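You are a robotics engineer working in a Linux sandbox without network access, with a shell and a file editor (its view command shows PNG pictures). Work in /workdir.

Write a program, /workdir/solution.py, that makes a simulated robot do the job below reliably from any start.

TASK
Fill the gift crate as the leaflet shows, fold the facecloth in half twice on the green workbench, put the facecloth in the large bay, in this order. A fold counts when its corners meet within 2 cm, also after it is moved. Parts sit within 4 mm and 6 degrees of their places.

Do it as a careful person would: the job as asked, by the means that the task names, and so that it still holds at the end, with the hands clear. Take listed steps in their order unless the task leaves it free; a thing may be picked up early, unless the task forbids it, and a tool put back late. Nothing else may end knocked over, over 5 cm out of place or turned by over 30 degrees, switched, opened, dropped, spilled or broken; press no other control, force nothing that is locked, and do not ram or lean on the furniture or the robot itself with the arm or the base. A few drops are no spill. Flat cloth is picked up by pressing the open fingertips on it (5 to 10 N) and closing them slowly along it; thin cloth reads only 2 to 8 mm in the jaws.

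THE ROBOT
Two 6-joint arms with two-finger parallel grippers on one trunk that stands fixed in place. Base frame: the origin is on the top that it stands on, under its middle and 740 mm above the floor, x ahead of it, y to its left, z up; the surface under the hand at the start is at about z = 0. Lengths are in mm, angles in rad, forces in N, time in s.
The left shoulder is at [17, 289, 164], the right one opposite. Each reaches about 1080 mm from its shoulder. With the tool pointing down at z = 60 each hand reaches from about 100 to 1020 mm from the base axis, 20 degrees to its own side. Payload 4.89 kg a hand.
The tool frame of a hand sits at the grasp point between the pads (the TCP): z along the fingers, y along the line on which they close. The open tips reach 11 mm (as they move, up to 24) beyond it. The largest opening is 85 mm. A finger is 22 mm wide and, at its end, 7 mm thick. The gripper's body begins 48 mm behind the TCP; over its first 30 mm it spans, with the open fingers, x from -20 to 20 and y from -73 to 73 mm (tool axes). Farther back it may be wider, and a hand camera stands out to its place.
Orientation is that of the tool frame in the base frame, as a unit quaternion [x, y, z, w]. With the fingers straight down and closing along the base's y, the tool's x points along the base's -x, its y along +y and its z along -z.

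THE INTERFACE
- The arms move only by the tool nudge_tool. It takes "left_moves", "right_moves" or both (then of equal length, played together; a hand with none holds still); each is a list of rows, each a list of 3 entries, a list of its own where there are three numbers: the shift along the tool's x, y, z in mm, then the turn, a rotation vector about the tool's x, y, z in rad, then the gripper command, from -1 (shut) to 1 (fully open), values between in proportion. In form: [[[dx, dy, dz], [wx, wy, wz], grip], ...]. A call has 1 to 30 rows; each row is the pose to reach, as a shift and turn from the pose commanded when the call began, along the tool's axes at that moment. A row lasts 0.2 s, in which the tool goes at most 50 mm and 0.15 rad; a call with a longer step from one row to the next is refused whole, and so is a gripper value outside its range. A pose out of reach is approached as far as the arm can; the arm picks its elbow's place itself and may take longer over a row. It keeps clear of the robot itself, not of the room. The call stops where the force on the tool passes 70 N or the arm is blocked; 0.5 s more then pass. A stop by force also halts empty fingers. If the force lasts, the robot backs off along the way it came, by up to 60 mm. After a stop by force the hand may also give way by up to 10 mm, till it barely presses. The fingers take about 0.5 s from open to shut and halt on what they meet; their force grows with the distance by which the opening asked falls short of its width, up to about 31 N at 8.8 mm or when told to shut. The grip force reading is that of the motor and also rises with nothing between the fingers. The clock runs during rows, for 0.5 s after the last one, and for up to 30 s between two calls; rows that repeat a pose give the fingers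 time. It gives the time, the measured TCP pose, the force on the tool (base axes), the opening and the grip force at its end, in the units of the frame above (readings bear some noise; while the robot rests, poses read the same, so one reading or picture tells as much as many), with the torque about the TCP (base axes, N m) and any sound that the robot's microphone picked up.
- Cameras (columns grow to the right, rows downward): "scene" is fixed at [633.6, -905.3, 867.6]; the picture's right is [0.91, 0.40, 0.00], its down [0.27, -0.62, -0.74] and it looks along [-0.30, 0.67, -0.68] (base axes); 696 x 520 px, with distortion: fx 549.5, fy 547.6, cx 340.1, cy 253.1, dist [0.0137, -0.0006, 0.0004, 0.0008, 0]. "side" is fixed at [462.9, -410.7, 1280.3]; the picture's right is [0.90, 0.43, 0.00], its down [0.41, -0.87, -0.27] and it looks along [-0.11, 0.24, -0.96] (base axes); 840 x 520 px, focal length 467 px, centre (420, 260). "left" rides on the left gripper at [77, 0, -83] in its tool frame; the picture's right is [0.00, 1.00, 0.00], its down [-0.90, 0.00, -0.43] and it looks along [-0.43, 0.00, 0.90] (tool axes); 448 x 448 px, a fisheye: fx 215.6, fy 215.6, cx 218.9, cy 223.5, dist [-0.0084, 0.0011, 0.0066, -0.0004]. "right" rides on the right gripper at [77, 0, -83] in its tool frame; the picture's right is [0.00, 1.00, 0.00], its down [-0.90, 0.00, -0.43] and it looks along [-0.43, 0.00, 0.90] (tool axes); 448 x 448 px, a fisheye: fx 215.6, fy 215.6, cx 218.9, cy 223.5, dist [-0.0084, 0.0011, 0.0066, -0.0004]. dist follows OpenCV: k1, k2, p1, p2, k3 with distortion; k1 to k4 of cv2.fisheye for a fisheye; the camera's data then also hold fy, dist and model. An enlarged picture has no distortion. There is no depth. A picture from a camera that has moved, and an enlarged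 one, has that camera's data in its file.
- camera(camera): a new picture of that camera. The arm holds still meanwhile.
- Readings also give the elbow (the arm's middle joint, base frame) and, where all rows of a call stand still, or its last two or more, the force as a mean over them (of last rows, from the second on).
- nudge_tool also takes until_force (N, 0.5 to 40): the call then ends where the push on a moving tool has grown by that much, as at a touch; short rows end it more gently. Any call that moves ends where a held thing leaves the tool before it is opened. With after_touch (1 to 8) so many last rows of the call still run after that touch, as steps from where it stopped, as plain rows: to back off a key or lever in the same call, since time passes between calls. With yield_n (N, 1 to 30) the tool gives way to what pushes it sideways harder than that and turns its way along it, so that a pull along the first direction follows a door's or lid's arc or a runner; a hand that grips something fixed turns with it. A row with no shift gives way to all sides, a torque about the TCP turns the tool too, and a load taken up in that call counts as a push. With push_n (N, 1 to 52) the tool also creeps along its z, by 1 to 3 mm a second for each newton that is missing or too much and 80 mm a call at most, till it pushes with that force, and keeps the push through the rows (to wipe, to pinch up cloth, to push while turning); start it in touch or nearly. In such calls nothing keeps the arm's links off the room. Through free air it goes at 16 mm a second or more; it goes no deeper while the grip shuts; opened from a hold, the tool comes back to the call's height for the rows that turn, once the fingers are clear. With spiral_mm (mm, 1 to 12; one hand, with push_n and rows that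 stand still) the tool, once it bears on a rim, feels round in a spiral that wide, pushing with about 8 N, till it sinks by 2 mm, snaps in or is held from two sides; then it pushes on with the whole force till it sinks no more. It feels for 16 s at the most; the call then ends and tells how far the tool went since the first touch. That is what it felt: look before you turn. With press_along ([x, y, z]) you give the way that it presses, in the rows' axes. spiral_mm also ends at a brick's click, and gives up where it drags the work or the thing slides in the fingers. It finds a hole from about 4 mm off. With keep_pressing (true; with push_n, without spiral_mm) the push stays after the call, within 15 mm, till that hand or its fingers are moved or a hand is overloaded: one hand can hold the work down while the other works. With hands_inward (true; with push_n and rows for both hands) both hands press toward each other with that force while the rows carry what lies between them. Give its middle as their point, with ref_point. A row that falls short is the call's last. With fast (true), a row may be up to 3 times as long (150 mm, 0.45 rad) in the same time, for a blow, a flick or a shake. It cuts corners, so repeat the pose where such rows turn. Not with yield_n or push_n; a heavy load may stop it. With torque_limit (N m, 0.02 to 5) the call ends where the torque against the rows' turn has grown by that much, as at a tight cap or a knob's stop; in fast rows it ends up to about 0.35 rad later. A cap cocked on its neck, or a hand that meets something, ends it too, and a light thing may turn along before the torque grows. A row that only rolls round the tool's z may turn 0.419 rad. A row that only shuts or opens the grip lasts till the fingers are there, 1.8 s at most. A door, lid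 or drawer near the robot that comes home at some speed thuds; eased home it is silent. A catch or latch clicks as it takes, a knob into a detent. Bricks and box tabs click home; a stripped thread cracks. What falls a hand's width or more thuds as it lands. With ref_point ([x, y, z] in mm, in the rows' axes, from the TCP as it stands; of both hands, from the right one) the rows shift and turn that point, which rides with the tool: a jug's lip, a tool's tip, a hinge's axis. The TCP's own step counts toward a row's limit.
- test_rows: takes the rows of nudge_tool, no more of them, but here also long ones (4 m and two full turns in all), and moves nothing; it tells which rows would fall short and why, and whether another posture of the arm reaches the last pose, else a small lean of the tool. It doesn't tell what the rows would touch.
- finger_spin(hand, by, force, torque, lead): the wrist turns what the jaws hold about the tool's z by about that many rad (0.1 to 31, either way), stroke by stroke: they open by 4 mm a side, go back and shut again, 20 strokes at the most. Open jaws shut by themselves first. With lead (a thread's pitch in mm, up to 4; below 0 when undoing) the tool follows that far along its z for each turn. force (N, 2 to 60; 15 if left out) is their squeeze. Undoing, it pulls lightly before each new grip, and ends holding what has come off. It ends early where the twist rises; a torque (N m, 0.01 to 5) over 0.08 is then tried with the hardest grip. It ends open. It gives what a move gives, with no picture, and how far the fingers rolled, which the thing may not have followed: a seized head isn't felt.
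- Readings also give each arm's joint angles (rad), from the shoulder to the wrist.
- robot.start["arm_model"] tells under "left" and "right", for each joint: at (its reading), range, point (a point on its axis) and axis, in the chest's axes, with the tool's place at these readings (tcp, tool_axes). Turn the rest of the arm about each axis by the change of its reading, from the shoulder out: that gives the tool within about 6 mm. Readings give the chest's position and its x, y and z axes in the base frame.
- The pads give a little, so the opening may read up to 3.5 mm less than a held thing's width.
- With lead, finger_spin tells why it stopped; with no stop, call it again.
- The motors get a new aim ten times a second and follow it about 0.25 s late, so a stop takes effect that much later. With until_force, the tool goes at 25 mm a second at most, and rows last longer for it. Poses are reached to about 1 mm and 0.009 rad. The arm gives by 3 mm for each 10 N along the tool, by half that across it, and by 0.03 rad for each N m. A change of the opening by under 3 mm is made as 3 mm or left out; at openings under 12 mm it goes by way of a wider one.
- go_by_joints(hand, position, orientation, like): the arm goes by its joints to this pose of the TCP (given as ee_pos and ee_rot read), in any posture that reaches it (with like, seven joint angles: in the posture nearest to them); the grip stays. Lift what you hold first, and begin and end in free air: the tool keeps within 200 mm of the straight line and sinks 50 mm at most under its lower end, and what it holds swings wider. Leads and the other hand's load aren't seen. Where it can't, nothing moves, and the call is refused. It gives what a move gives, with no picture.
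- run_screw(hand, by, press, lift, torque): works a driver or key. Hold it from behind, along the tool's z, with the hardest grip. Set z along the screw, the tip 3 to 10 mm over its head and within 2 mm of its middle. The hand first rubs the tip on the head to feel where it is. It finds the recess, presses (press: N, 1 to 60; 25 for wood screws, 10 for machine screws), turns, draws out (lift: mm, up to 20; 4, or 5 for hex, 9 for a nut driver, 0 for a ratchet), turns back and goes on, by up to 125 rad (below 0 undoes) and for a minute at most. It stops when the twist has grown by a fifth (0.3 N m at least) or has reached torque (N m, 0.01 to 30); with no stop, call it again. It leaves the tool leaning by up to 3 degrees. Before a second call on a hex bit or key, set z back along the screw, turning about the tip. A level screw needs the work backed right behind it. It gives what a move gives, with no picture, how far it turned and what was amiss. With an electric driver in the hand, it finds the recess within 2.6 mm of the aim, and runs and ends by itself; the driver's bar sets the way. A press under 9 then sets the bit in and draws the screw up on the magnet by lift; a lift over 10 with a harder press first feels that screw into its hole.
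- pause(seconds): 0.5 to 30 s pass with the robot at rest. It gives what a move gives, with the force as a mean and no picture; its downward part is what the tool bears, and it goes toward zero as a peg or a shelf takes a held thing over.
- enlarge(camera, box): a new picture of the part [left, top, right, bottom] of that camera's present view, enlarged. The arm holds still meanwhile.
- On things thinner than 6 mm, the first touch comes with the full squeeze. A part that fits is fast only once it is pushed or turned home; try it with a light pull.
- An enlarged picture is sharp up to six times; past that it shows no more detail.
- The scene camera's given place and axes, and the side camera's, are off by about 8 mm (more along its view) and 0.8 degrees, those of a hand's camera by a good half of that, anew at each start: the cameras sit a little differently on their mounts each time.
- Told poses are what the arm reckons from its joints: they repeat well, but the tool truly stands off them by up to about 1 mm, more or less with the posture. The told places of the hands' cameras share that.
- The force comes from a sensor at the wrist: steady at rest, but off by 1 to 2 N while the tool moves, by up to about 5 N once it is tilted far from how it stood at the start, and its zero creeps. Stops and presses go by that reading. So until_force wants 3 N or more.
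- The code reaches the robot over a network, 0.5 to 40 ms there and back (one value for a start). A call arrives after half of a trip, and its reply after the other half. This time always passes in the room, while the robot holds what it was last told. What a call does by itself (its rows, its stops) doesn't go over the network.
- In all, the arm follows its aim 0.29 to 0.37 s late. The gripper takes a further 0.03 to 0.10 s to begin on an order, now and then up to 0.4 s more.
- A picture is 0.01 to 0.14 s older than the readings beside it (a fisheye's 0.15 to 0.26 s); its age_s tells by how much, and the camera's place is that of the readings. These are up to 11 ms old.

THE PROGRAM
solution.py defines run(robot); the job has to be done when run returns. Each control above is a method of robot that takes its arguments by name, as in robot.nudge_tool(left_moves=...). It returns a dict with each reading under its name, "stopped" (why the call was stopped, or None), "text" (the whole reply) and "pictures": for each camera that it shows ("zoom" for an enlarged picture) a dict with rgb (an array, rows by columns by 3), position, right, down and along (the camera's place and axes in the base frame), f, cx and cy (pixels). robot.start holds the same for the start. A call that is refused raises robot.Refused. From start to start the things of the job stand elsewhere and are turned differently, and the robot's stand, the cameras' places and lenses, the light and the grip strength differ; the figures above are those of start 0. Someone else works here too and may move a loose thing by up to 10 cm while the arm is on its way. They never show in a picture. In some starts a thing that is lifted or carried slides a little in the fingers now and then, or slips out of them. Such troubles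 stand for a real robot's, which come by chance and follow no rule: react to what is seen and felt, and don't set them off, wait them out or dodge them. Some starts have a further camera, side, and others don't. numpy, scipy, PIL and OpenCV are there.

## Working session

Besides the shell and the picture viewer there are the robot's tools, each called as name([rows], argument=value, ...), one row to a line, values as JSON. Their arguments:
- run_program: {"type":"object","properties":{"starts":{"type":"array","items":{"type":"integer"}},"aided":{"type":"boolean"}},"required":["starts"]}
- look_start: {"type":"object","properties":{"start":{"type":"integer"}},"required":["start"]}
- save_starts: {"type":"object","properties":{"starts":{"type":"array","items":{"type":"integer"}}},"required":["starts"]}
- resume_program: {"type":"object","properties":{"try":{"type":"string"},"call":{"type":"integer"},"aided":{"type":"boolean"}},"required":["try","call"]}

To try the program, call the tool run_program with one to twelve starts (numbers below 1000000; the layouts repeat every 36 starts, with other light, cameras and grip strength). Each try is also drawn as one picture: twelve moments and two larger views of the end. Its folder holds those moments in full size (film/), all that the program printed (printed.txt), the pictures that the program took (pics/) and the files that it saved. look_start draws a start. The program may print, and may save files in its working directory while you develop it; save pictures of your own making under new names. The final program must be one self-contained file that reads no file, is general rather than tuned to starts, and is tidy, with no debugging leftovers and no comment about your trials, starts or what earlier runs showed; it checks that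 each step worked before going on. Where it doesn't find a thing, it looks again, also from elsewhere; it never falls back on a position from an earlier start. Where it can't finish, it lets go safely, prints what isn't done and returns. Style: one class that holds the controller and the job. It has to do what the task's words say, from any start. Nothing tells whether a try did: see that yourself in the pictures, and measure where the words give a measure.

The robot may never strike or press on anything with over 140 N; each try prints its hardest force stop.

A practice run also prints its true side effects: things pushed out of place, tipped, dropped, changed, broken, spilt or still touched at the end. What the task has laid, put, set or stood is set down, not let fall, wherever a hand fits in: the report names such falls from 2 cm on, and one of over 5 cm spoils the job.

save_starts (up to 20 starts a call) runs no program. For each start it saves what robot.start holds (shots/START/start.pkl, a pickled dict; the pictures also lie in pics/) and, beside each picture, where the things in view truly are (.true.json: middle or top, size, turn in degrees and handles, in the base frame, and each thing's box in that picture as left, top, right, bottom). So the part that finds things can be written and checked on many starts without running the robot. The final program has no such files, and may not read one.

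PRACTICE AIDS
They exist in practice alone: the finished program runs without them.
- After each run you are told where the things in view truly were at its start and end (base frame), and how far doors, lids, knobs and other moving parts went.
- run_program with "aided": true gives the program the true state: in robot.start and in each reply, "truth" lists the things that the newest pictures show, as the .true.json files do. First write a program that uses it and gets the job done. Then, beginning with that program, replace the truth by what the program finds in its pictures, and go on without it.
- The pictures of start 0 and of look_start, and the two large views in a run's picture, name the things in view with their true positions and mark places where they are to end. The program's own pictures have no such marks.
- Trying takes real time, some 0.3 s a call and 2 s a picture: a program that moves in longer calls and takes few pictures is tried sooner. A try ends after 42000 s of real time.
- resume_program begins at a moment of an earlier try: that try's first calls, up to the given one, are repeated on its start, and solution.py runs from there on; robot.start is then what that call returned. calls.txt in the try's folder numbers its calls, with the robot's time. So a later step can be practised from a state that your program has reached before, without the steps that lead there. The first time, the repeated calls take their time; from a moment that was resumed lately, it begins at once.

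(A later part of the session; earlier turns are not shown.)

```bash
cd /workdir && cat parts/00_head.py parts/10_motion.py
```

```text
"""Fill the gift crate, fold the facecloth in half twice and lay it in the large bay.

A pose is [x, y, z, lean_x, lean_y, yaw]: the tool points straight down, is turned by yaw
about the vertical and then leant by the level rotation vector (lean_x, lean_y).
Lengths are in mm, angles in rad, forces in N.
"""
import itertools

import cv2
import numpy as np
from scipy import ndimage
from scipy.optimize import least_squares
from scipy.spatial.distance import cdist
from scipy.spatial.transform import Rotation

HANDS = ("left", "right")
UP = np.array([0.0, 0.0, 1.0])
TOOL_DOWN = np.diag([-1.0, 1.0, -1.0])
FULL_GAP = 85.0

MOUNT_SLACK = (5.0, 5.0, 8.0, 0.01, 0.01, 0.01)
SLACK_FREE = (30.0, 30.0, 10.0, 0.2, 0.2, 0.4)
SLACK_NEAR = (5.0, 5.0, 3.0, 0.05, 0.05, 0.1)
SLACK_FIXED = (0.3, 0.3, 0.3, 0.003, 0.003, 0.003)
SLACK_LEVEL = (30.0, 30.0, 0.01, 1e-4, 1e-4, 0.3)
SLACK_RESTING = (10.0, 10.0, 0.2, 0.002, 0.002, 0.2)
SLACK_COARSE = (30.0, 30.0, 5.0, 0.01, 0.01, 0.3)

NAMES = {"long": "long divider", "short": "short divider", "pink": "pink bottle", "teal": "teal flask",
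         "orange": "orange bottle", "purple": "purple jar", "blue": "blue bottle"}

# Hue, its spread and the least saturation.
COLOURS = {"wood": (42.0, 12.5, 0.25), "brown": (20.0, 10.0, 0.28), "orange": (24.0, 9.0, 0.58),
           "bench": (132.0, 34.0, 0.08), "teal": (177.0, 11.0, 0.45), "blue": (218.0, 16.0, 0.4),
           "purple": (272.0, 20.0, 0.3), "pink": (342.0, 20.0, 0.18), "white": (0.0, 180.0, 0.0)}

BOARD_TOP = 8.0
CRATE_HALF = (126.0, 129.0, 20.0)
CRATE_FLOOR, SLOT_TOP, CRATE_RIM = 5.0, 36.5, 40.0
DIVIDERS = {"long": (122.5, 2.0, 18.0), "short": (22.5, 2.0, 18.0)}
# Radius, heights of shoulder and neck, radius of the cap, whole height.
BOTTLES = {"pink": (19.2, 52.0, 62.0, 10.1, 84.0), "teal": (20.0, 71.0, 79.0, 12.0, 96.0),
           "orange": (19.8, 59.5, 67.0, 16.7, 86.0), "purple": (20.5, 39.0, 41.5, 20.3, 56.0),
           "blue": (19.5, 52.0, 61.0, 13.8, 78.0)}
# The leaflet's steps: each part with its place in the crate, x towards the large bay, and its turn.
STEPS = ([("long", -72.0, 0.0, np.pi / 2)] + [("short", -97.0, y, 0.0) for y in (-75.0, -25.0, 25.0, 75.0)]
         + [(kind, -97.0, 50.0 * bay - 100.0, 0.0) for bay, kind in enumerate(("pink", "teal", "orange", "purple", "blue"))])
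LEAFLET_HALF = 210.0
LEAFLET_FACE = ((96.0, 2.0), (-45.0, 265.0))
CLOTH_SIDE = 300.0
# A pinch: the opening it starts with, and how far it lies from the side and from the held edge of the cloth.
PINCH_GAP, PINCH_ASIDE, PINCH_INSET = 50.0, 24.0, 33.0


class Job:
    """The controller of both arms and the job that they do."""

    def __init__(self, robot):
        self.robot = robot
        self.start = robot.start
        self.now = dict(robot.start)
        self.gap = {hand: FULL_GAP for hand in HANDS}
        self.mount = {hand: np.zeros(6) for hand in HANDS}
        self.lens = {hand: self.lens_in_tool(hand) for hand in HANDS}
        self.gain = {hand: np.ones(3) for hand in HANDS}
        self.held = {hand: None for hand in HANDS}
        self.things = {}
        self.bench = np.zeros((0, 2), np.float32)
        self.cloth = None
        self.seated = []
        self.tried = []
        self.obstacles = {"mast": self.rings([(z, 36.0) for z in np.arange(0.0, 1000.0, 40.0)])[::3]}

    # ------------------------------------------------------------------ geometry

    @staticmethod
    def turn(vector):
        return Rotation.from_rotvec(vector).as_matrix()

    @staticmethod
    def unit(vector):
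        vector = np.asarray(vector, float)
        return vector / max(np.linalg.norm(vector), 1e-9)

    @staticmethod
    def heading(angle):
        return np.array([np.cos(angle), np.sin(angle), 0.0])

    @staticmethod
    def bearing(vector):
        return float(np.arctan2(vector[1], vector[0]))

    @staticmethod
    def wrap(angle, near=0.0, period=2 * np.pi):
        return near + (angle - near + period / 2) % period - period / 2

    @staticmethod
    def at(point, z=None, yaw=0.0, lean=(0.0, 0.0)):
        """A pose at this point, or over it at the height z."""
        return np.array([point[0], point[1], point[2] if z is None else z, lean[0], lean[1], yaw], float)

    @staticmethod
    def shifted(pose, shift):
        return np.asarray(pose, float) + np.r_[shift, 0.0, 0.0, 0.0]

    def lean_to(self, way, angle):
        """The lean that swings the fingertips towards a level direction."""
        return (np.cross(self.unit([way[0], way[1], 0.0]), UP) * angle)[:2]

    def axes(self, pose):
        return self.turn([pose[3], pose[4], 0.0]) @ self.turn([0.0, 0.0, pose[5]]) @ TOOL_DOWN

    def pose_of(self, hand, point, axes):
        """The pose with these tool axes, its yaw in the range that the wrist has there."""
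        swing = np.cross(-UP, axes[:, 2])
        lean = self.unit(swing) * np.arctan2(np.linalg.norm(swing), -axes[2, 2])
        yaw = self.bearing((self.turn(-lean) @ axes @ TOOL_DOWN)[:, 0])
        return self.unwound(hand, self.at(point, None, yaw, lean))

    # ------------------------------------------------------------------ the arms' shape

    @staticmethod
    def other(hand):
        return HANDS[1 - HANDS.index(hand)]

    @staticmethod
    def base(hand):
        return np.array([60.0, 420.0 if hand == "left" else -420.0, 164.0])

    def outward(self, hand, point):
        """The heading of the arm that holds its tool upright at this point."""
        way = np.asarray(point[:2]) - self.base(hand)[:2]
        aside = np.arcsin(134.0 / max(np.linalg.norm(way), 134.0))
        return self.bearing(way) + (aside if hand == "left" else -aside)

    def twist(self, hand, pose):
        """How far the wrist is rolled from the middle of its range, in the sense of the yaw."""
        axes = self.axes(pose)
        cross = np.cross(axes[:, 2], np.cross(UP, self.heading(self.outward(hand, pose[:3] - 242.0 * axes[:, 2]))))
        return -np.arctan2(cross @ axes[:, 1], -cross @ axes[:, 0])

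    def unwound(self, hand, pose):
        """The same pose with its yaw changed by whole turns into the range of the wrist."""
        twist = self.twist(hand, pose)
        return self.at(pose, None, self.wrap(pose[5] - twist, self.outward(hand, pose)) + twist, pose[3:5])

    def posture(self, hand, pose):
        """Joint angles and link capsules of the elbow-up arm at a pose; None if out of reach."""
        side = 1.0 if hand == "right" else -1.0
        axes, base = self.axes(pose), self.base(hand)
        wrist = pose[:3] - 242.0 * axes[:, 2]
        if np.linalg.norm((wrist - base)[:2]) < 150.0:
            return None
        heading = self.outward(hand, wrist)
        ahead = self.heading(heading)
        inward = side * np.cross(UP, ahead)
        cross = side * np.cross(axes[:, 2], inward)
        if np.linalg.norm(cross) < 0.25:
            return None
        cross = self.unit(cross)
        knuckle = wrist - 100.0 * cross
        forearm_end = knuckle - 127.0 * inward
        out, rise = (forearm_end - base) @ ahead, forearm_end[2] - base[2]
        span = np.hypot(out, rise)
        if not 170.0 < span < 795.0:
            return None
        shoulder_lean = np.arctan2(out, rise) - np.arccos((425.0**2 + span**2 - 392.0**2) / (850.0 * span))
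        elbow_bend = np.pi - np.arccos((425.0**2 + 392.0**2 - span**2) / (850.0 * 392.0))
        pitch = shoulder_lean + elbow_bend - np.arctan2(cross @ ahead, cross[2]) + np.pi / 2
        bend = np.arccos(np.clip(axes[:, 2] @ inward, -1.0, 1.0))
        roll = side * np.arctan2(cross @ axes[:, 1], -cross @ axes[:, 0])
        joints = np.array([side * heading, shoulder_lean, 0.0, elbow_bend, pitch, bend, roll])
        limits = np.array(self.start["arm_model"][hand]["range"])
        if np.any((joints < limits[:, 0] + 0.03)[[0, 1, 3, 4, 5, 6]] | (joints > limits[:, 1] - 0.03)[[0, 1, 3, 4, 5, 6]]):
            return None
        shoulder = base + 138.0 * inward
        elbow = shoulder + 425.0 * (np.sin(shoulder_lean) * ahead + np.cos(shoulder_lean) * UP)
        camera = pose[:3] + axes @ [80.0, 0.0, -98.0]
        links = [(shoulder, elbow, 52.0), (shoulder + 20.0 * inward, base, 62.0), (elbow + 9.0 * inward, elbow - 111.0 * inward, 57.0),
                 (elbow - 131.0 * inward, forearm_end, 41.0), (forearm_end - 20.0 * inward, knuckle + 5.0 * inward, 43.0),
                 (knuckle - 10.0 * cross, wrist + 10.0 * cross, 43.0), (wrist - 20.0 * axes[:, 2], pose[:3] - 115.0 * axes[:, 2], 42.0),
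                 (camera, pose[:3] - 125.0 * axes[:, 2], 26.0)]
        return {"joints": joints, "links": links}

    @staticmethod
    def tip_reach(gap):
        """How far the fingertips stand beyond the TCP."""
        return float(np.interp(gap, [0, 20, 43, 60, 75, 85], [24.0, 24.0, 22.0, 19.0, 15.0, 11.0]))

    def hand_boxes(self, gap):
        """The gripper as boxes (middle, half size) in the tool frame."""
        tip, half = self.tip_reach(gap), gap / 2
        boxes = [((0.0, 0.0, -70.0), (20.0, 62.0 + 0.13 * gap, 22.0))]
        for side in (-1.0, 1.0):
            boxes.append(((0.0, side * (half + 3.75), tip - 19.0), (11.0, 3.75, 19.0)))
            boxes.append(((0.0, side * (half + 10.0), tip - 38.0), (14.0, 10.0, 10.0)))
            boxes.append(((0.0, side * (half + 17.0), tip - 58.0), (19.0, 20.0, 10.0)))
        return boxes

    @staticmethod
    def link_distance(points, a, b):
        along = np.clip((points - a) @ (b - a) / ((b - a) @ (b - a)), 0.0, 1.0)
        return np.linalg.norm(points - a - along[:, None] * (b - a), axis=1)

    def arm_spheres(self, hand, pose, gap, fingers=True):
        """An arm with its gripper as spheres: rows of middle and radius."""
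        posture = self.posture(hand, pose)
        links = posture["links"] if posture else []
        spheres = [np.c_[np.linspace(a, b, 2 + int(np.linalg.norm(b - a) / 30)), np.full(2 + int(np.linalg.norm(b - a) / 30), radius)]
                   for a, b, radius in links]
        for y, z, radius in ((gap / 2, 10.0, 14.0), (gap / 2 + 8.0, -20.0, 18.0), (gap / 4 + 28.0, -55.0, 26.0), (20.0, -90.0, 34.0))[0 if fingers else 2:]:
            spheres.append(np.c_[pose[:3] + np.array([[0.0, y, z], [0.0, -y, z]]) @ self.axes(pose).T, [radius] * 2])
        return np.concatenate(spheres)

    def arms_apart(self, poses, gap=FULL_GAP, fingers=True):
        left, right = (self.arm_spheres(hand, poses[hand], gap, fingers) for hand in HANDS)
        return float((cdist(left[:, :3], right[:, :3]) - left[:, 3:] - right[:, 3]).min())

    def clearance(self, hand, pose, gap=FULL_GAP, ignore=(), load=True, only_arm=False):
        """The least distance of arm, gripper and load from the known things and the bench top."""
        posture = self.posture(hand, pose)
        if posture is None:
            return -1000.0
        axes = self.axes(pose)
        least = min(min(a[2], b[2]) - radius for a, b, radius in posture["links"])
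        clouds = [cloud for name, cloud in self.obstacles.items() if name not in ignore]
        points = np.concatenate(clouds) if clouds else np.full((1, 3), 1e4)
        for a, b, radius in posture["links"]:
            least = min(least, self.link_distance(points[points[:, 2] > min(a[2], b[2]) - radius - 100.0], a, b)
                        .min(initial=1e4) - radius)
        if only_arm:
            return float(least)
        local = (points[np.linalg.norm(points - pose[:3], axis=1) < 260.0] - pose[:3]) @ axes
        boxes = self.hand_boxes(gap)
        if load and self.held[hand]:
            corners = self.corners(self.held[hand])
            boxes.append(((corners.max(axis=0) + corners.min(axis=0)) / 2, np.ptp(corners, axis=0) / 2))
        for middle, half in boxes:
            beyond = np.abs(local - middle) - half
            apart = np.linalg.norm(np.maximum(beyond, 0.0), axis=1) + np.minimum(beyond.max(axis=1), 0.0)
            least = min(least, apart.min(initial=1e4))
            if middle[2] < -25.0:
                least = min(least, pose[2] + axes[2] @ middle - np.abs(axes[2]) @ half)
        return float(least)

    def way_clearance(self, hand, path, gap, floor=-np.inf):
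        """The least clearance along a path, from the things and from the other arm; it ends early under the floor."""
        other, least = self.other(hand), np.inf
        spheres = self.arm_spheres(other, self.pose(other), self.gap[other])
        for a, b in zip(path, path[1:]):
            for pose in np.linspace(a, b, 2 + int(np.linalg.norm((b - a) * [1, 1, 1, 200, 200, 100]) / 30))[1:]:
                own = self.arm_spheres(hand, pose, gap)
                apart = (cdist(own[:, :3], spheres[:, :3]) - own[:, 3:] - spheres[:, 3]).min()
                least = min(least, self.clearance(hand, pose, gap), apart - 18.0)
                if least <= floor:
                    return least
        return least

    def ways(self, hand, here, goal):
        """Paths from one pose to another: up, across and down at first, then by ever other detours."""
        top = max(here[2], goal[2])
        for pull, rise in sorted(itertools.product((0.0, 70.0, 140.0, -80.0), (0.0, 30.0, 70.0, 130.0, 210.0, 300.0)),
                                 key=lambda way: abs(way[0]) + way[1]):
            ends = [self.at(pose, min(top + rise, max(top, 480.0)), pose[5], pose[3:5]) for pose in (here, goal)]
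            middle = (ends[0] + ends[1]) / 2
            middle = self.shifted(middle, pull * self.unit((self.base(hand) - middle[:3]) * [1, 1, 0]))
            if min(here[2], goal[2]) > 230.0 and not pull and not rise:
                yield [here, goal]
            yield [here, ends[0], middle, ends[1], goal]
        chance = np.random.default_rng(0)
        for spread in np.linspace(60.0, 220.0, 250):
            vias = [self.shifted(pose, chance.uniform(-spread, spread, 3) + 60.0 * UP) for pose in (here, goal)]
            yield [here, *(self.at(via, max(via[2], 160.0), via[5], via[3:5]) for via in vias), goal]

    def plan_way(self, hand, goal, gap):
        """The first of the ways that keeps clear, or else the clearest, and its clearance."""
        here, best = self.pose(hand), (-np.inf, [goal])
        wanted = min(28.0, self.clearance(hand, here, gap), self.way_clearance(hand, [goal, goal], gap)) - 4.0
        for number, path in enumerate(self.ways(hand, here, goal)):
            least = self.way_clearance(hand, path, gap, best[0] + 1.0)
            if least > best[0] + 1.0:
                best = (least, [pose for before, pose in zip(path, path[1:]) if np.abs(pose - before).max() > 1e-6] or [goal])
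            if best[0] >= wanted or (number >= 24 and best[0] > 12.0):
                break
        return best

    # ------------------------------------------------------------------ moving

    def call(self, name, **arguments):
        reply = getattr(self.robot, name)(**arguments)
        self.now.update(reply)
        return reply

    def tool(self, hand):
        """The measured place and axes of a tool."""
        return np.array(self.now[hand + "_ee_pos"], float), Rotation.from_quat(self.now[hand + "_ee_rot"]).as_matrix()

    def pose(self, hand):
        return self.pose_of(hand, *self.tool(hand))

    def opening(self, hand):
        return self.now[hand + "_finger_gap"]

    def row(self, hand, shift=(0.0, 0.0, 0.0), turn=(0.0, 0.0, 0.0)):
        return [[float(v) for v in shift], [float(v) for v in turn], float(2.0 * self.gap[hand] / FULL_GAP - 1.0)]

    def drive(self, paths, step=46.0, **options):
        """Lead one or both hands through equally many poses. True if they got to the end."""
        paths = {hand: [np.asarray(pose, float) for pose in path] for hand, path in paths.items()}
        for _ in range(40):
            last = {hand: self.pose(hand) for hand in paths}
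            origin = {hand: self.tool(hand) for hand in paths}
            rows = {hand: [] for hand in paths}
            first = next(iter(paths))
            while paths[first] and len(rows[first]) < 30:
                ways = {hand: path[0] - last[hand] for hand, path in paths.items()}
                count = max(1, int(np.ceil(max(max(np.linalg.norm(way[:3]) / step,
                                                   (np.linalg.norm(way[3:5]) + abs(way[5])) / min(0.135, step / 110))
                                               for way in ways.values()))))
                for hand, (place, axes) in origin.items():
                    last[hand] = last[hand] + ways[hand] / count
                    turn = Rotation.from_matrix(axes.T @ self.axes(last[hand])).as_rotvec()
                    rows[hand].append(self.row(hand, axes.T @ (last[hand][:3] - place), turn))
                    if count == 1:
                        paths[hand].pop(0)
                if max(np.linalg.norm(made[-1][1]) for made in rows.values()) > 2.3:
                    break
            if self.call("nudge_tool", **{hand + "_moves": made for hand, made in rows.items()}, **options)["stopped"]:
                return False
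            if any(np.linalg.norm(self.tool(hand)[0] - last[hand][:3]) > 12.0 for hand in paths):
                self.now["stopped"] = "it cannot get there"
                return False
            if not paths[first]:
                return True
        return False

    def move(self, hand, *path, gap=None, **options):
        if gap is not None:
            self.gap[hand] = float(gap)
        return self.drive({hand: path}, **options)

    def set_gap(self, hands, gap, rows=1, **options):
        """Open or shut one or both grippers where they stand; more rows make it slower."""
        moves = {}
        for hand in [hands] if isinstance(hands, str) else hands:
            moves[hand + "_moves"] = []
            for between in np.linspace(self.gap[hand], gap, rows + 1)[1:]:
                self.gap[hand] = float(between)
                moves[hand + "_moves"].append(self.row(hand))
        return self.call("nudge_tool", **moves, **options)

    def go(self, hand, *path, **options):
        if not self.move(hand, *path, **options):
            raise RuntimeError(f"the {hand} arm was stopped: {self.now['stopped']}")

    def go_exactly(self, hand, goal, **options):
        for _ in range(3):
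            self.go(hand, goal, **options)
            if np.abs((self.pose(hand) - goal) * [1, 1, 0.5, 60, 60, 120]).max() < 0.15:
                break

    def travel(self, hand, goal, gap=None):
        """Go to a pose by a way that keeps clear of everything known; an empty other hand makes room."""
        goal = self.unwound(hand, goal)
        widest = max(self.gap[hand], gap or 0.0)
        least, path = self.plan_way(hand, goal, widest)
        if least < 10.0 and not self.held[self.other(hand)] and not self.parked(self.other(hand)) and not self.parked(hand, goal):
            self.park(self.other(hand))
            least, path = self.plan_way(hand, goal, widest)
        if least < -4.0:
            raise RuntimeError(f"no clear way for the {hand} arm")
        self.go(hand, *path, gap=gap, step=36.0 if self.held[hand] else 46.0)

    def home(self, hand):
        """A pose out of the way: as far to the arm's own side as the things there allow."""
        side = 1.0 if hand == "left" else -1.0
        poses = [self.at(self.base(hand) + 430.0 * self.heading(-side * angle), 420.0) for angle in (-0.1, 0.1, 0.3, 0.5, 0.7)]
        return max(poses, key=lambda pose: min(self.clearance(hand, pose, only_arm=True), 35.0))

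    def parked(self, hand, pose=None):
        return np.linalg.norm((self.pose(hand) if pose is None else pose)[:3] - self.home(hand)[:3]) < 30.0

    def park(self, hand):
        if not self.parked(hand):
            self.travel(hand, self.home(hand))

    def right_arms(self):
        """Bring an arm that stands in another posture into the one with the elbow up."""
        for hand in HANDS:
            posture = self.posture(hand, self.pose(hand))
            if posture is None or np.abs(posture["joints"] - self.now[hand + "_joint angles"]).max() > 0.4:
                self.call("go_by_joints", hand=hand, position=self.home(hand)[:3].tolist(), orientation=[0, 1, 0, 0],
                          like=self.posture(hand, self.home(hand))["joints"].tolist())
```

```bash
cd /workdir && cat parts/40_cloth.py parts/90_job.py exp/debug.py exp/c2.py
```

```text
    # ------------------------------------------------------------------ seeing the cloth

    def find_cloth(self):
        """The middle of the cloth, searched for from one place after another."""
        for eye in ((480.0, 330.0), (560.0, 150.0), (420.0, 520.0), (520.0, -80.0)):
            self.travel("left", self.over("left", eye, 540.0, 0.0, 0.3), gap=FULL_GAP)
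            view = self.look("left")
            self.widen_bench(view)
            for pixels in self.blobs(view, "pink", 7000.0, 150000.0):
                return self.on_level(view, pixels.mean(axis=0), 10.0) * [1.0, 1.0, 0.0]
        raise RuntimeError("the facecloth was not found")

    def cloth_outline(self, view, level):
        """The outline of the cloth on a level, anticlockwise in steps of 2 mm; None unless the view shows all of it."""
        pink = cv2.resize(self.shade(view, "pink"), None, fx=2, fy=2, interpolation=cv2.INTER_LINEAR) > 0.5
        contours = cv2.findContours(cv2.morphologyEx(pink.astype(np.uint8), cv2.MORPH_OPEN, np.ones((3, 3))),
                                    cv2.RETR_EXTERNAL, cv2.CHAIN_APPROX_NONE)[0]
        if not contours:
            return None
        outline = self.on_level(view, (max(contours, key=cv2.contourArea)[:, 0] - 0.5) / 2, level)
        area = cv2.contourArea(outline[:, :2].astype(np.float32), True)
        if abs(area) < 7000.0 or not self.visible(view, outline).all():
            return None
        outline = ndimage.gaussian_filter1d(outline[::int(np.sign(area))], 1.5, axis=0, mode="wrap") * [1.0, 1.0, 0.0]
        closed = np.r_[outline, outline[:1]]
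        run = np.r_[0.0, np.cumsum(np.linalg.norm(np.diff(closed, axis=0), axis=1))]
        return np.stack([np.interp(np.arange(0.0, run[-1], 2.0), run, column) for column in closed.T], axis=1)

    def see_cloth(self, half=230.0, level=4.0):
        """Look at the cloth from above and give its outline."""
        for _ in range(4):
            middle = self.find_cloth() if self.cloth is None else self.cloth
            eyes = [middle + [x, 0.0, z] for z in (500.0, 440.0) for x in (0.0, -60.0, 60.0, -120.0)]
            views = self.look_from("left", eyes, self.patch(middle, half, half), 0.0)
            outline = self.cloth_outline(views[0], level) if views else None
            self.cloth = None if outline is None else (outline.min(axis=0) + outline.max(axis=0)) / 2
            if outline is not None and np.linalg.norm(self.cloth - middle) < 70.0:
                return outline
            half = 270.0
        raise RuntimeError("the facecloth cannot be made out")

    def tip(self, outline, index):
        """An outline at one of its places: the lines to both sides, and how much it looks like a corner of the cloth."""
        sides, crookedness = {}, 0.0
        for sense in (1, -1):
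            points = outline[(index + sense * np.arange(3, 24)) % len(outline)]
            way = np.linalg.svd(points - points.mean(axis=0), full_matrices=False)[2][0]
            sides[sense] = way * np.sign(way @ (points[-1] - points[0]))
            crookedness += np.std(points @ np.cross(UP, way))
        angle = (self.bearing(sides[-1]) - self.bearing(sides[1])) % (2 * np.pi)
        return {"index": index, "point": outline[index], "sides": sides, "angle": angle,
                "merit": -abs(angle - np.pi / 2) - 0.3 * crookedness}

    @staticmethod
    def inner_angles(outline):
        angles = 0.0
        for steps in (6, 14):
            ahead, behind = np.roll(outline, -steps, axis=0) - outline, np.roll(outline, steps, axis=0) - outline
            angles = angles + (np.arctan2(behind[:, 1], behind[:, 0]) - np.arctan2(ahead[:, 1], ahead[:, 0])) % (2 * np.pi) / 2
        return angles

    def cloth_tips(self, outline):
        """The pointed places of an outline, the likeliest corner first."""
        angles = self.inner_angles(outline)
        indices = np.flatnonzero((angles == ndimage.minimum_filter1d(angles, 21, mode="wrap")) & (angles < 2.45))
        return sorted((self.tip(outline, index) for index in indices), key=lambda tip: -tip["merit"])

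    def neighbours(self, outline):
        """Pairs of places that may be the two ends of one edge, the likeliest first; the outline runs from the one to the other.

        A hem that lies free is as long as the cloth is wide, and has no notch where other folds come over it.
        """
        tips, pairs, notches = self.cloth_tips(outline), [], np.maximum(self.inner_angles(outline) - np.pi - 0.2, 0.0)
        ends = list(itertools.permutations(tips, 2))
        ends += [(tip, self.tip(outline, (tip["index"] + sense * 125) % len(outline)))[::sense] for tip in tips[:2] for sense in (1, -1)]
        for first, second in ends:
            steps = np.arange(1 + (second["index"] - first["index"]) % len(outline))
            if 130.0 < np.linalg.norm(second["point"] - first["point"]) < CLOTH_SIDE + 25.0:
                worse, better = sorted((first["merit"], second["merit"]))
                pairs.append((0.7 * worse + 1.5 * better - abs(2.0 * len(steps) - CLOTH_SIDE) / 70.0
                              - 2.0 * notches[(first["index"] + steps) % len(outline)].max(), first, second))
        return [pair[1:] for pair in sorted(pairs, key=lambda pair: -pair[0])]

    @staticmethod
    def rectangle(outline):
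        """The places where an outline comes nearest to the corners of its bounding rectangle, and how well it fills them."""
        points = outline[:, :2].astype(np.float32)
        frame = cv2.minAreaRect(points)
        indices = np.sort(cdist(cv2.boxPoints(frame), points).argmin(axis=1))
        return indices, cv2.contourArea(points) / np.prod(frame[1])

    # ------------------------------------------------------------------ handling the cloth with both hands

    def pinch_place(self, tip, sense):
        """Where the fingers pinch near a tip, and the way along the held edge, which leaves the tip in this sense."""
        along = tip["sides"][sense]
        inward = self.turn(UP * sense * np.arctan2(PINCH_INSET, PINCH_ASIDE) * min(tip["angle"] / (np.pi / 2), 1.0)) @ along
        return tip["point"] + np.hypot(PINCH_ASIDE, PINCH_INSET) * inward, along

    def pinch_pose(self, hand, place, along, lean, flip):
        """The pose with the shut fingertips at a place, closing across a way and swung towards it."""
        pose = self.at(place, None, self.bearing(along) + flip * np.pi, self.lean_to(along, lean))
        return self.unwound(hand, self.backed(pose, self.tip_reach(0.0)))

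    def stance(self, places, flips):
        """Poses of the hands for these places and ways, leant as little as will do; None if no lean helps."""
        options = []
        for hand, (place, along) in places.items():
            poses = [self.pinch_pose(hand, place, along, lean, flips[hand]) for lean in (0.0, 0.15, 0.3, 0.45, 0.6)]
            options.append([pose for pose in poses if abs(self.twist(hand, pose)) < 2.9 and self.clearance(hand, pose, PINCH_GAP) > 10.0])
            if not options[-1]:
                return None
        for poses in sorted(itertools.product(*options), key=lambda poses: sum(pose[3:5] @ pose[3:5] for pose in poses)):
            if len(poses) < 2 or self.arms_apart(dict(zip(places, poses)), PINCH_GAP) > 40.0:
                return dict(zip(places, poses))
        return None

    def stances(self, stations, flips):
        """The stances at a row of stations; None unless they and the ways between them are clear."""
        found = []
        for places in stations:
            found.append(self.stance(places, flips))
            if found[-1] is None:
                return None
        for before, after in zip(found, found[1:]):
            for share in (0.25, 0.5, 0.75):
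                poses = {hand: before[hand] + share * (after[hand] - before[hand]) for hand in before}
                if (min(self.clearance(hand, pose, PINCH_GAP) for hand, pose in poses.items()) < 4.0
                        or max(abs(after[hand][5] - before[hand][5]) for hand in before) > 3.3
                        or (len(poses) > 1 and self.arms_apart(poses, PINCH_GAP) < 30.0)):
                    return None
        return found

    @staticmethod
    def station(frame, width, ahead, height):
        """The places of both hands in a frame: the right one's origin, the way to the left one, the way to the cloth."""
        origin, across, back = frame
        place = origin + ahead * back + height * UP
        return {"left": (place + width * across, -across), "right": (place, across)}

    def footprint_room(self, frame, width, near, far):
        """How far cloth that lies between two distances ahead of a frame keeps from the things and the edge of the bench."""
        origin, across, back = frame
        half = np.array([width / 2 + PINCH_ASIDE, (far - near) / 2])
        middle = origin + width / 2 * across + (near + far) / 2 * back
        corners = [middle + x * half[0] * across + y * half[1] * back for x in (-1, 1) for y in (-1, 1)]
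        others = np.r_[self.obstacles["crate"][::3], self.obstacles["leaflet"][:29], self.rings([(0.0, 110.0)]) + self.base("left")]
        return min(self.bench_room(corners), (np.abs((others - middle) @ np.c_[across, back]) - half).max(axis=1).min())

    def frames(self, sense, width, near, far):
        """Frames that leave room for the cloth, those first that the right arm reaches best."""
        ranked, crate = [], self.things["crate"]["place"]
        for x, y, angle in itertools.product(np.arange(200.0, 720.0, 30.0), np.arange(150.0, 320.0, 15.0), (0.0, 0.3, -0.3)):
            frame = (np.array([x, crate[1] + y, 0.0]), self.heading(np.pi / 2 + angle), -sense * self.heading(angle))
            room = self.footprint_room(frame, width, near, far)
            reach = max(np.linalg.norm((frame[0] + ahead * frame[2] - self.base("right"))[:2]) for ahead in (0.0, far))
            if room > 15.0:
                ranked.append((min(room, 45.0) - max(reach - 740.0, 0.0) / 4.0 - 30.0 * abs(angle) - abs(x - 450.0) / 50.0, len(ranked), frame))
        return [frame for _, _, frame in sorted(ranked, reverse=True)]

    def plan_pair(self, first, second, path, span):
        """How to pinch an edge that runs from one tip to another and lead it along a path of distances ahead and heights."""
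        places = (self.pinch_place(first, 1), self.pinch_place(second, -1))
        width, plans = np.linalg.norm(places[0][0] - places[1][0]), []
        for sense, left_flip, right_flip in itertools.product((1, -1), (0, 1), (0, 1)):
            grips, flips = dict(zip(HANDS[::-sense], places)), {"left": left_flip, "right": right_flip}
            start = [{hand: (grips[hand][0] + UP * height, grips[hand][1]) for hand in HANDS} for height in (0.0, 90.0)]
            stances = self.stances(start, flips)
            if stances:
                swing = abs(self.wrap(self.bearing(grips["left"][0] - grips["right"][0]) - np.pi / 2))
                cost = swing + sum(4.0 * np.linalg.norm(pose[3:5]) for pose in stances[0].values()) + left_flip + right_flip
                plans.append((cost, sense, flips, start))
        for _, sense, flips, start in sorted(plans, key=lambda plan: plan[0]):
            for frame in self.frames(sense, max(width, span[2]), *span[:2])[:60:3]:
                stances = self.stances(start + [self.station(frame, width, *point) for point in path], flips)
                if stances:
                    return {"stances": stances, "frame": frame, "flips": flips, "width": width}
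        return None

    def lead(self, stances, step=22.0):
        if not self.drive({hand: [stance[hand] for stance in stances] for hand in stances[0]}, step=step):
            raise RuntimeError(f"the arms were stopped: {self.now['stopped']}")

    def pinch(self, low, high, push=7.0):
        """Press the open fingertips on the cloth and shut them slowly."""
        for hand in high:
            self.travel(hand, high[hand], gap=PINCH_GAP)
        self.lead([{hand: self.shifted(pose, UP * 18.0) for hand, pose in low.items()}], 30.0)
        for hand, pose in low.items():
            self.move(hand, self.shifted(pose, -UP * 12.0), step=4.0, until_force=4.0)
        self.set_gap(list(low), 0.0, rows=5, push_n=push)

    def holds_cloth(self, hands):
        return all(self.opening(hand) > 1.0 for hand in hands)

    def release(self, hands):
        self.set_gap(hands, PINCH_GAP + 8.0, rows=3)
        self.lead([{hand: self.shifted(self.pose(hand), UP * rise) for hand in hands} for rise in (30.0, 110.0)], 25.0)

    def stand_by(self):
        """Take the right arm out of the view of the cloth."""
        self.park("right")

    def spread(self, outline):
        """Lift the cloth by what seems an edge, pull that straight, and draw the cloth down on the bench."""
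        length = CLOTH_SIDE - PINCH_INSET - PINCH_GAP / 2
        path = [(length + 30.0, length + 50.0), (length + 25.0, length - 5.0), (50.0, 30.0), (0.0, 8.0)]
        plan = next(filter(None, (self.plan_pair(*pair, path, (-PINCH_INSET, CLOTH_SIDE - 10.0, CLOTH_SIDE - 2 * PINCH_ASIDE))
                                  for pair in self.neighbours(outline)[:4])), None)
        if plan is None:
            raise RuntimeError("the hands cannot both reach the facecloth")
        frame, stances = plan["frame"], plan["stances"]
        self.pinch(*stances[:2])
        self.lead(stances[1:3])
        pose = self.pose("left")
        self.move("left", self.shifted(pose, (380.0 - plan["width"]) * frame[1]), step=5.0, until_force=4.0)
        width = plan["width"] + (self.pose("left") - pose)[:3] @ frame[1] - 6.0
        stances = self.stances([self.station(frame, width, *point) for point in path], plan["flips"])
        self.lead(stances)
        self.release(HANDS)
        self.stand_by()
        self.cloth = frame[0] + width / 2 * frame[1] + 120.0 * frame[2]
        return width

    def fold(self, outline, pairs, length):
        """Lift the cloth by an edge, lay its far half down backwards and bring the edge forward on it."""
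        hanging = length - PINCH_INSET - PINCH_GAP / 2
        path = [(-PINCH_INSET - 25.0, hanging + 35.0), (-PINCH_INSET - 20.0, hanging - 5.0), (length / 2 - PINCH_INSET, hanging - length / 2),
                (80.0, 75.0), (35.0, 45.0), (0.0, 14.0)]
        plan = next(filter(None, (self.plan_pair(*pair, path, (-PINCH_INSET - 20.0, length / 2, 0.0)) for pair in pairs)), None)
        if plan is None:
            raise RuntimeError("the hands cannot both reach the facecloth")
        frame, stances = plan["frame"], plan["stances"]
        self.pinch(*stances[:2])
        self.lead(stances[1:3])
        self.lead(stances[3:5], 16.0)
        self.lead(stances[5:], 12.0)
        self.release(HANDS)
        self.stand_by()
        self.cloth = frame[0] + plan["width"] / 2 * frame[1] + 45.0 * frame[2]
        return plan

    # ------------------------------------------------------------------ the job

    def prepare(self):
        """Set the cameras right and learn where everything is."""
        for hand in HANDS:
            self.balance(self.as_view(self.start["pictures"][hand], hand))
        self.right_arms()
        self.overview()
        self.calibrate("left")
        self.measure_leaflet("left")
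        self.park("left")
        self.calibrate("right")

    def fill_crate(self):
        self.survey()
        home = self.things["leaflet"]["place"]
        self.make_room(self.loose())
        for step in STEPS:
            self.fill(step)
        shift = (home - self.things["leaflet"]["place"]) * [1.0, 1.0, 0.0]
        if np.linalg.norm(shift) > 20.0:
            self.slide_leaflet(shift)


import pickle, builtins, traceback, time, functools
_f = open('log.txt', 'w') if __name__ != 'solution' else None
def fmt(x):
    if isinstance(x, (np.ndarray, float, np.floating)): return np.round(x, 2).tolist()
    if isinstance(x, dict) and 'place' in x and 'kind' in x:
        return '%s@%s z%s yaw%.1f sup%.2f' % (x['kind'], np.round(x['place'], 1).tolist(), np.round(x['axes'][:, 2], 3).tolist(), np.degrees(np.arctan2(x['axes'][1, 0], x['axes'][0, 0])), x['support'])
    if isinstance(x, (list, tuple)) and len(x) < 8: return [fmt(y) for y in x]
    if isinstance(x, (str, int, bool, type(None), np.bool_)): return x
    return '..'
def log(*a): builtins.print(*[fmt(x) for x in a], file=_f, flush=True)
def print(*a): log('PRINT', *[str(x) for x in a])
class Dbg(Job):
    def __init__(s, robot):
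        s.n = 0; s.calls = 0; s.truth = robot.start.get('truth'); s.tag = ''; s.depth = 0; s.stack = []
        super().__init__(robot)
        pickle.dump(robot.start, open('start.pkl', 'wb'))
    @classmethod
    def resume(cls, robot):
        import base64, zlib
        s = cls.__new__(cls); s.__dict__.update(pickle.loads(zlib.decompress(base64.b64decode(STATE))))
        s.robot = robot; s.n = 0; s.truth = robot.start.get('truth'); s.tag = ''; s.depth = 0; s.stack = []
        s.now.update(robot.start)
        return s
    def call(s, name, **a):
        r = super().call(name, **a); s.calls += 1
        if r.get('truth'): s.truth = r['truth']
        if r['stopped']: log('  ' * s.depth, 'STOP', s.calls, r['stopped'][r['stopped'].find(':') + 1:][:50], *[x for h in HANDS if h + '_moves' in a for x in (s.pose(h), r[h + '_force'])])
        for l in r['text'].split('\n'):
            if 'sound' in l or 'hear' in l or 'thud' in l: log('SOUND', s.calls, l)
        return r
    def th(s, name):
        T = (s.truth['things'] if isinstance(s.truth, dict) else s.truth) or []
        return [t for t in T if name in t['name']]
    def look(s, hand, points=None, margin=0.0):
        v = super().look(hand, points, margin); s.n += 1
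        v['id'] = s.n
        pickle.dump(dict(v, truth=s.truth, mount=dict(s.mount), gain=dict(s.gain), call=s.calls, tag=s.tag or '/'.join(s.stack), things=dict(s.things), held={h: s.held[h] and dict(s.held[h]) for h in HANDS}, seated=list(s.seated), now={k: x for k, x in s.now.items() if k not in ('pictures', 'truth')}), open('v%03d.pkl' % s.n, 'wb'))
        return v
    def note(s, name, thing):
        if thing and not (s.stack and s.stack[-1] in ('make_room', 'slide_leaflet')):
            T = sorted(s.th(thing['kind']), key=lambda t: np.linalg.norm(np.array(t['centre']) - thing['place']))[:1]
            log('  ' * s.depth, 'note v%d' % s.n, name, thing, *['TRUE %s yaw %s tilt %s' % (t['centre'], t.get('yaw'), t.get('tilt')) for t in T])
        super().note(name, thing)
    def note_carried(s, hand, thing):
        T = sorted(s.th(thing['kind']), key=lambda t: np.linalg.norm(np.array(t['centre']) - thing['place']))[:1]
        log('  ' * s.depth, 'carried v%d' % s.n, thing, 'moved', thing['place'] - s.carried(hand)['place'], 'gap', s.opening(hand), *['TRUE %s yaw %s tilt %s' % (t['centre'], t.get('yaw'), t.get('tilt')) for t in T])
        super().note_carried(hand, thing)
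    def set_gap(s, hands, gap, rows=1, **o):
        r = super().set_gap(hands, gap, rows, **o)
        if gap == 0: log('  ' * s.depth, 'shut', *[x for h in ([hands] if isinstance(hands, str) else hands) for x in (s.pose(h), s.opening(h), r[h + '_force'])])
        return r
    def show(s, h, *a): log(s.calls, s.now['time_s'], *a, h, s.pose(h), s.now[h + '_force'], s.opening(h), s.now[h + '_grip_force'])
    def save(s):
        pickle.dump({k: ({a: x for a, x in v.items() if a not in ('pictures', 'truth')} if k == 'now' else v) for k, v in s.__dict__.items() if k not in ('robot', 'start', 'n', 'calls', 'truth', 'tag', 'depth', 'stack')}, open('state%03d.pkl' % s.calls, 'wb'))
def traced(name):
    f = getattr(Job, name)
    def g(s, *a, **k):
        log('  ' * s.depth + '>', name, 'call', s.calls, 't', s.now['time_s'], *a, *([s.pose(a[0]), s.now[a[0] + '_torque']] if name in ('lower', 'rub') else [])); s.depth += 1; s.stack.append(name)
        if s.depth == 1: s.save()
        try:
            r = f(s, *a, **k)
            if r is not None: log('  ' * s.depth + '=', r)
            return r
        finally: s.depth -= 1; s.stack.pop()
    setattr(Dbg, name, g)
for _n in 'overview calibrate measure_leaflet survey make_room slide_leaflet fill pick take hand_over seat lower rub withdraw in_place find_crate_again'.split():
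    if hasattr(Job, _n): traced(_n)

class Cl(Dbg):
    k = 0
    def snap(s, tag, half=230):
        c = np.mean([s.tool(h)[0] for h in HANDS], axis=0); c[2] = max(c[2] - 110, 40)
        v = s.as_view(s.scene, 'scene'); p = s.project(v, c); r = half * v['f'][0] / np.linalg.norm(c - v['place'])
        box = [int(max(p[0] - r, 0)), int(max(p[1] - r, 0)), int(min(p[0] + r, 695)), int(min(p[1] + r, 519))]
        r = s.call('enlarge', camera='scene', box=box); s.k += 1
        cv2.imwrite('snap%02d_%s.jpg' % (s.k, tag), np.asarray(r['pictures']['zoom']['rgb'])[:, :, ::-1]); s.cl('snap ' + tag)
    def cl(s, tag):
        for t in s.th('facecloth'): log('CLOTH', tag, 'v%d' % s.n, 'call', s.calls, 't', s.now['time_s'], str(np.array(t['own_corners']).astype(int).tolist()).replace(' ', ''), t['lies_open'], t['top_z'])
    def lead(s, stances, step=22.0):
        super().lead(stances, step); log('  lead', s.calls, *[x for h in stances[0] for x in (s.pose(h), s.now[h + '_force'], s.opening(h))])
        if s.snaps and s.gap['left'] == 0: s.snap('lead')
    def see_cloth(s, *a, **k):
        o = super().see_cloth(*a, **k); s.cl('see'); s.save(); return o
    snaps = False

def run(robot):
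    s = Cl(robot); s.scene = dict(robot.start['pictures']['scene'], rgb=np.zeros((1, 1, 3))); s.snaps = True
    try:
        s.prepare(); s.park('right'); s.runweight = 300.0 if abs(s.things['crate']['place'][1] - 4) < 8 else 35.0
        for it in range(4):
            o = s.see_cloth(); idx, fill = s.rectangle(o); P = o[idx]; L = np.linalg.norm(P - np.roll(P, 1, 0), axis=1); log('RECT', L, fill)
            if fill > 0.9 and abs(L - 300).max() < 20: break
            log('WIDTH', s.spread(o))
        else: return
        def pairs(o):
            idx, fill = s.rectangle(o); P = o[idx]; L = np.linalg.norm(P - np.roll(P, -1, 0), axis=1); log('RECT', L, fill)
            T = [{'angle': 1.57, 'point': P[i], 'sides': {1: s.unit(P[(i + 1) % 4] - P[i]), -1: s.unit(P[i - 1] - P[i])}} for i in range(4)]
            return [(T[i], T[(i + 1) % 4], L[i]) for i in range(4)]
        E = sorted(pairs(o), key=lambda e: (e[0]['point'] + e[1]['point'])[0])
        s.fold(o, [e[:2] for e in E], 300.0)
        o = s.see_cloth()
        E = sorted([e for e in pairs(o) if e[2] < 220], key=lambda e: (e[0]['point'] + e[1]['point'])[1])
        s.fold(o, [e[:2] for e in E], 300.0)
        o = s.see_cloth(170.0); pairs(o)
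    except Exception: log(traceback.format_exc())
    log('END', s.calls, s.now['time_s'])
```

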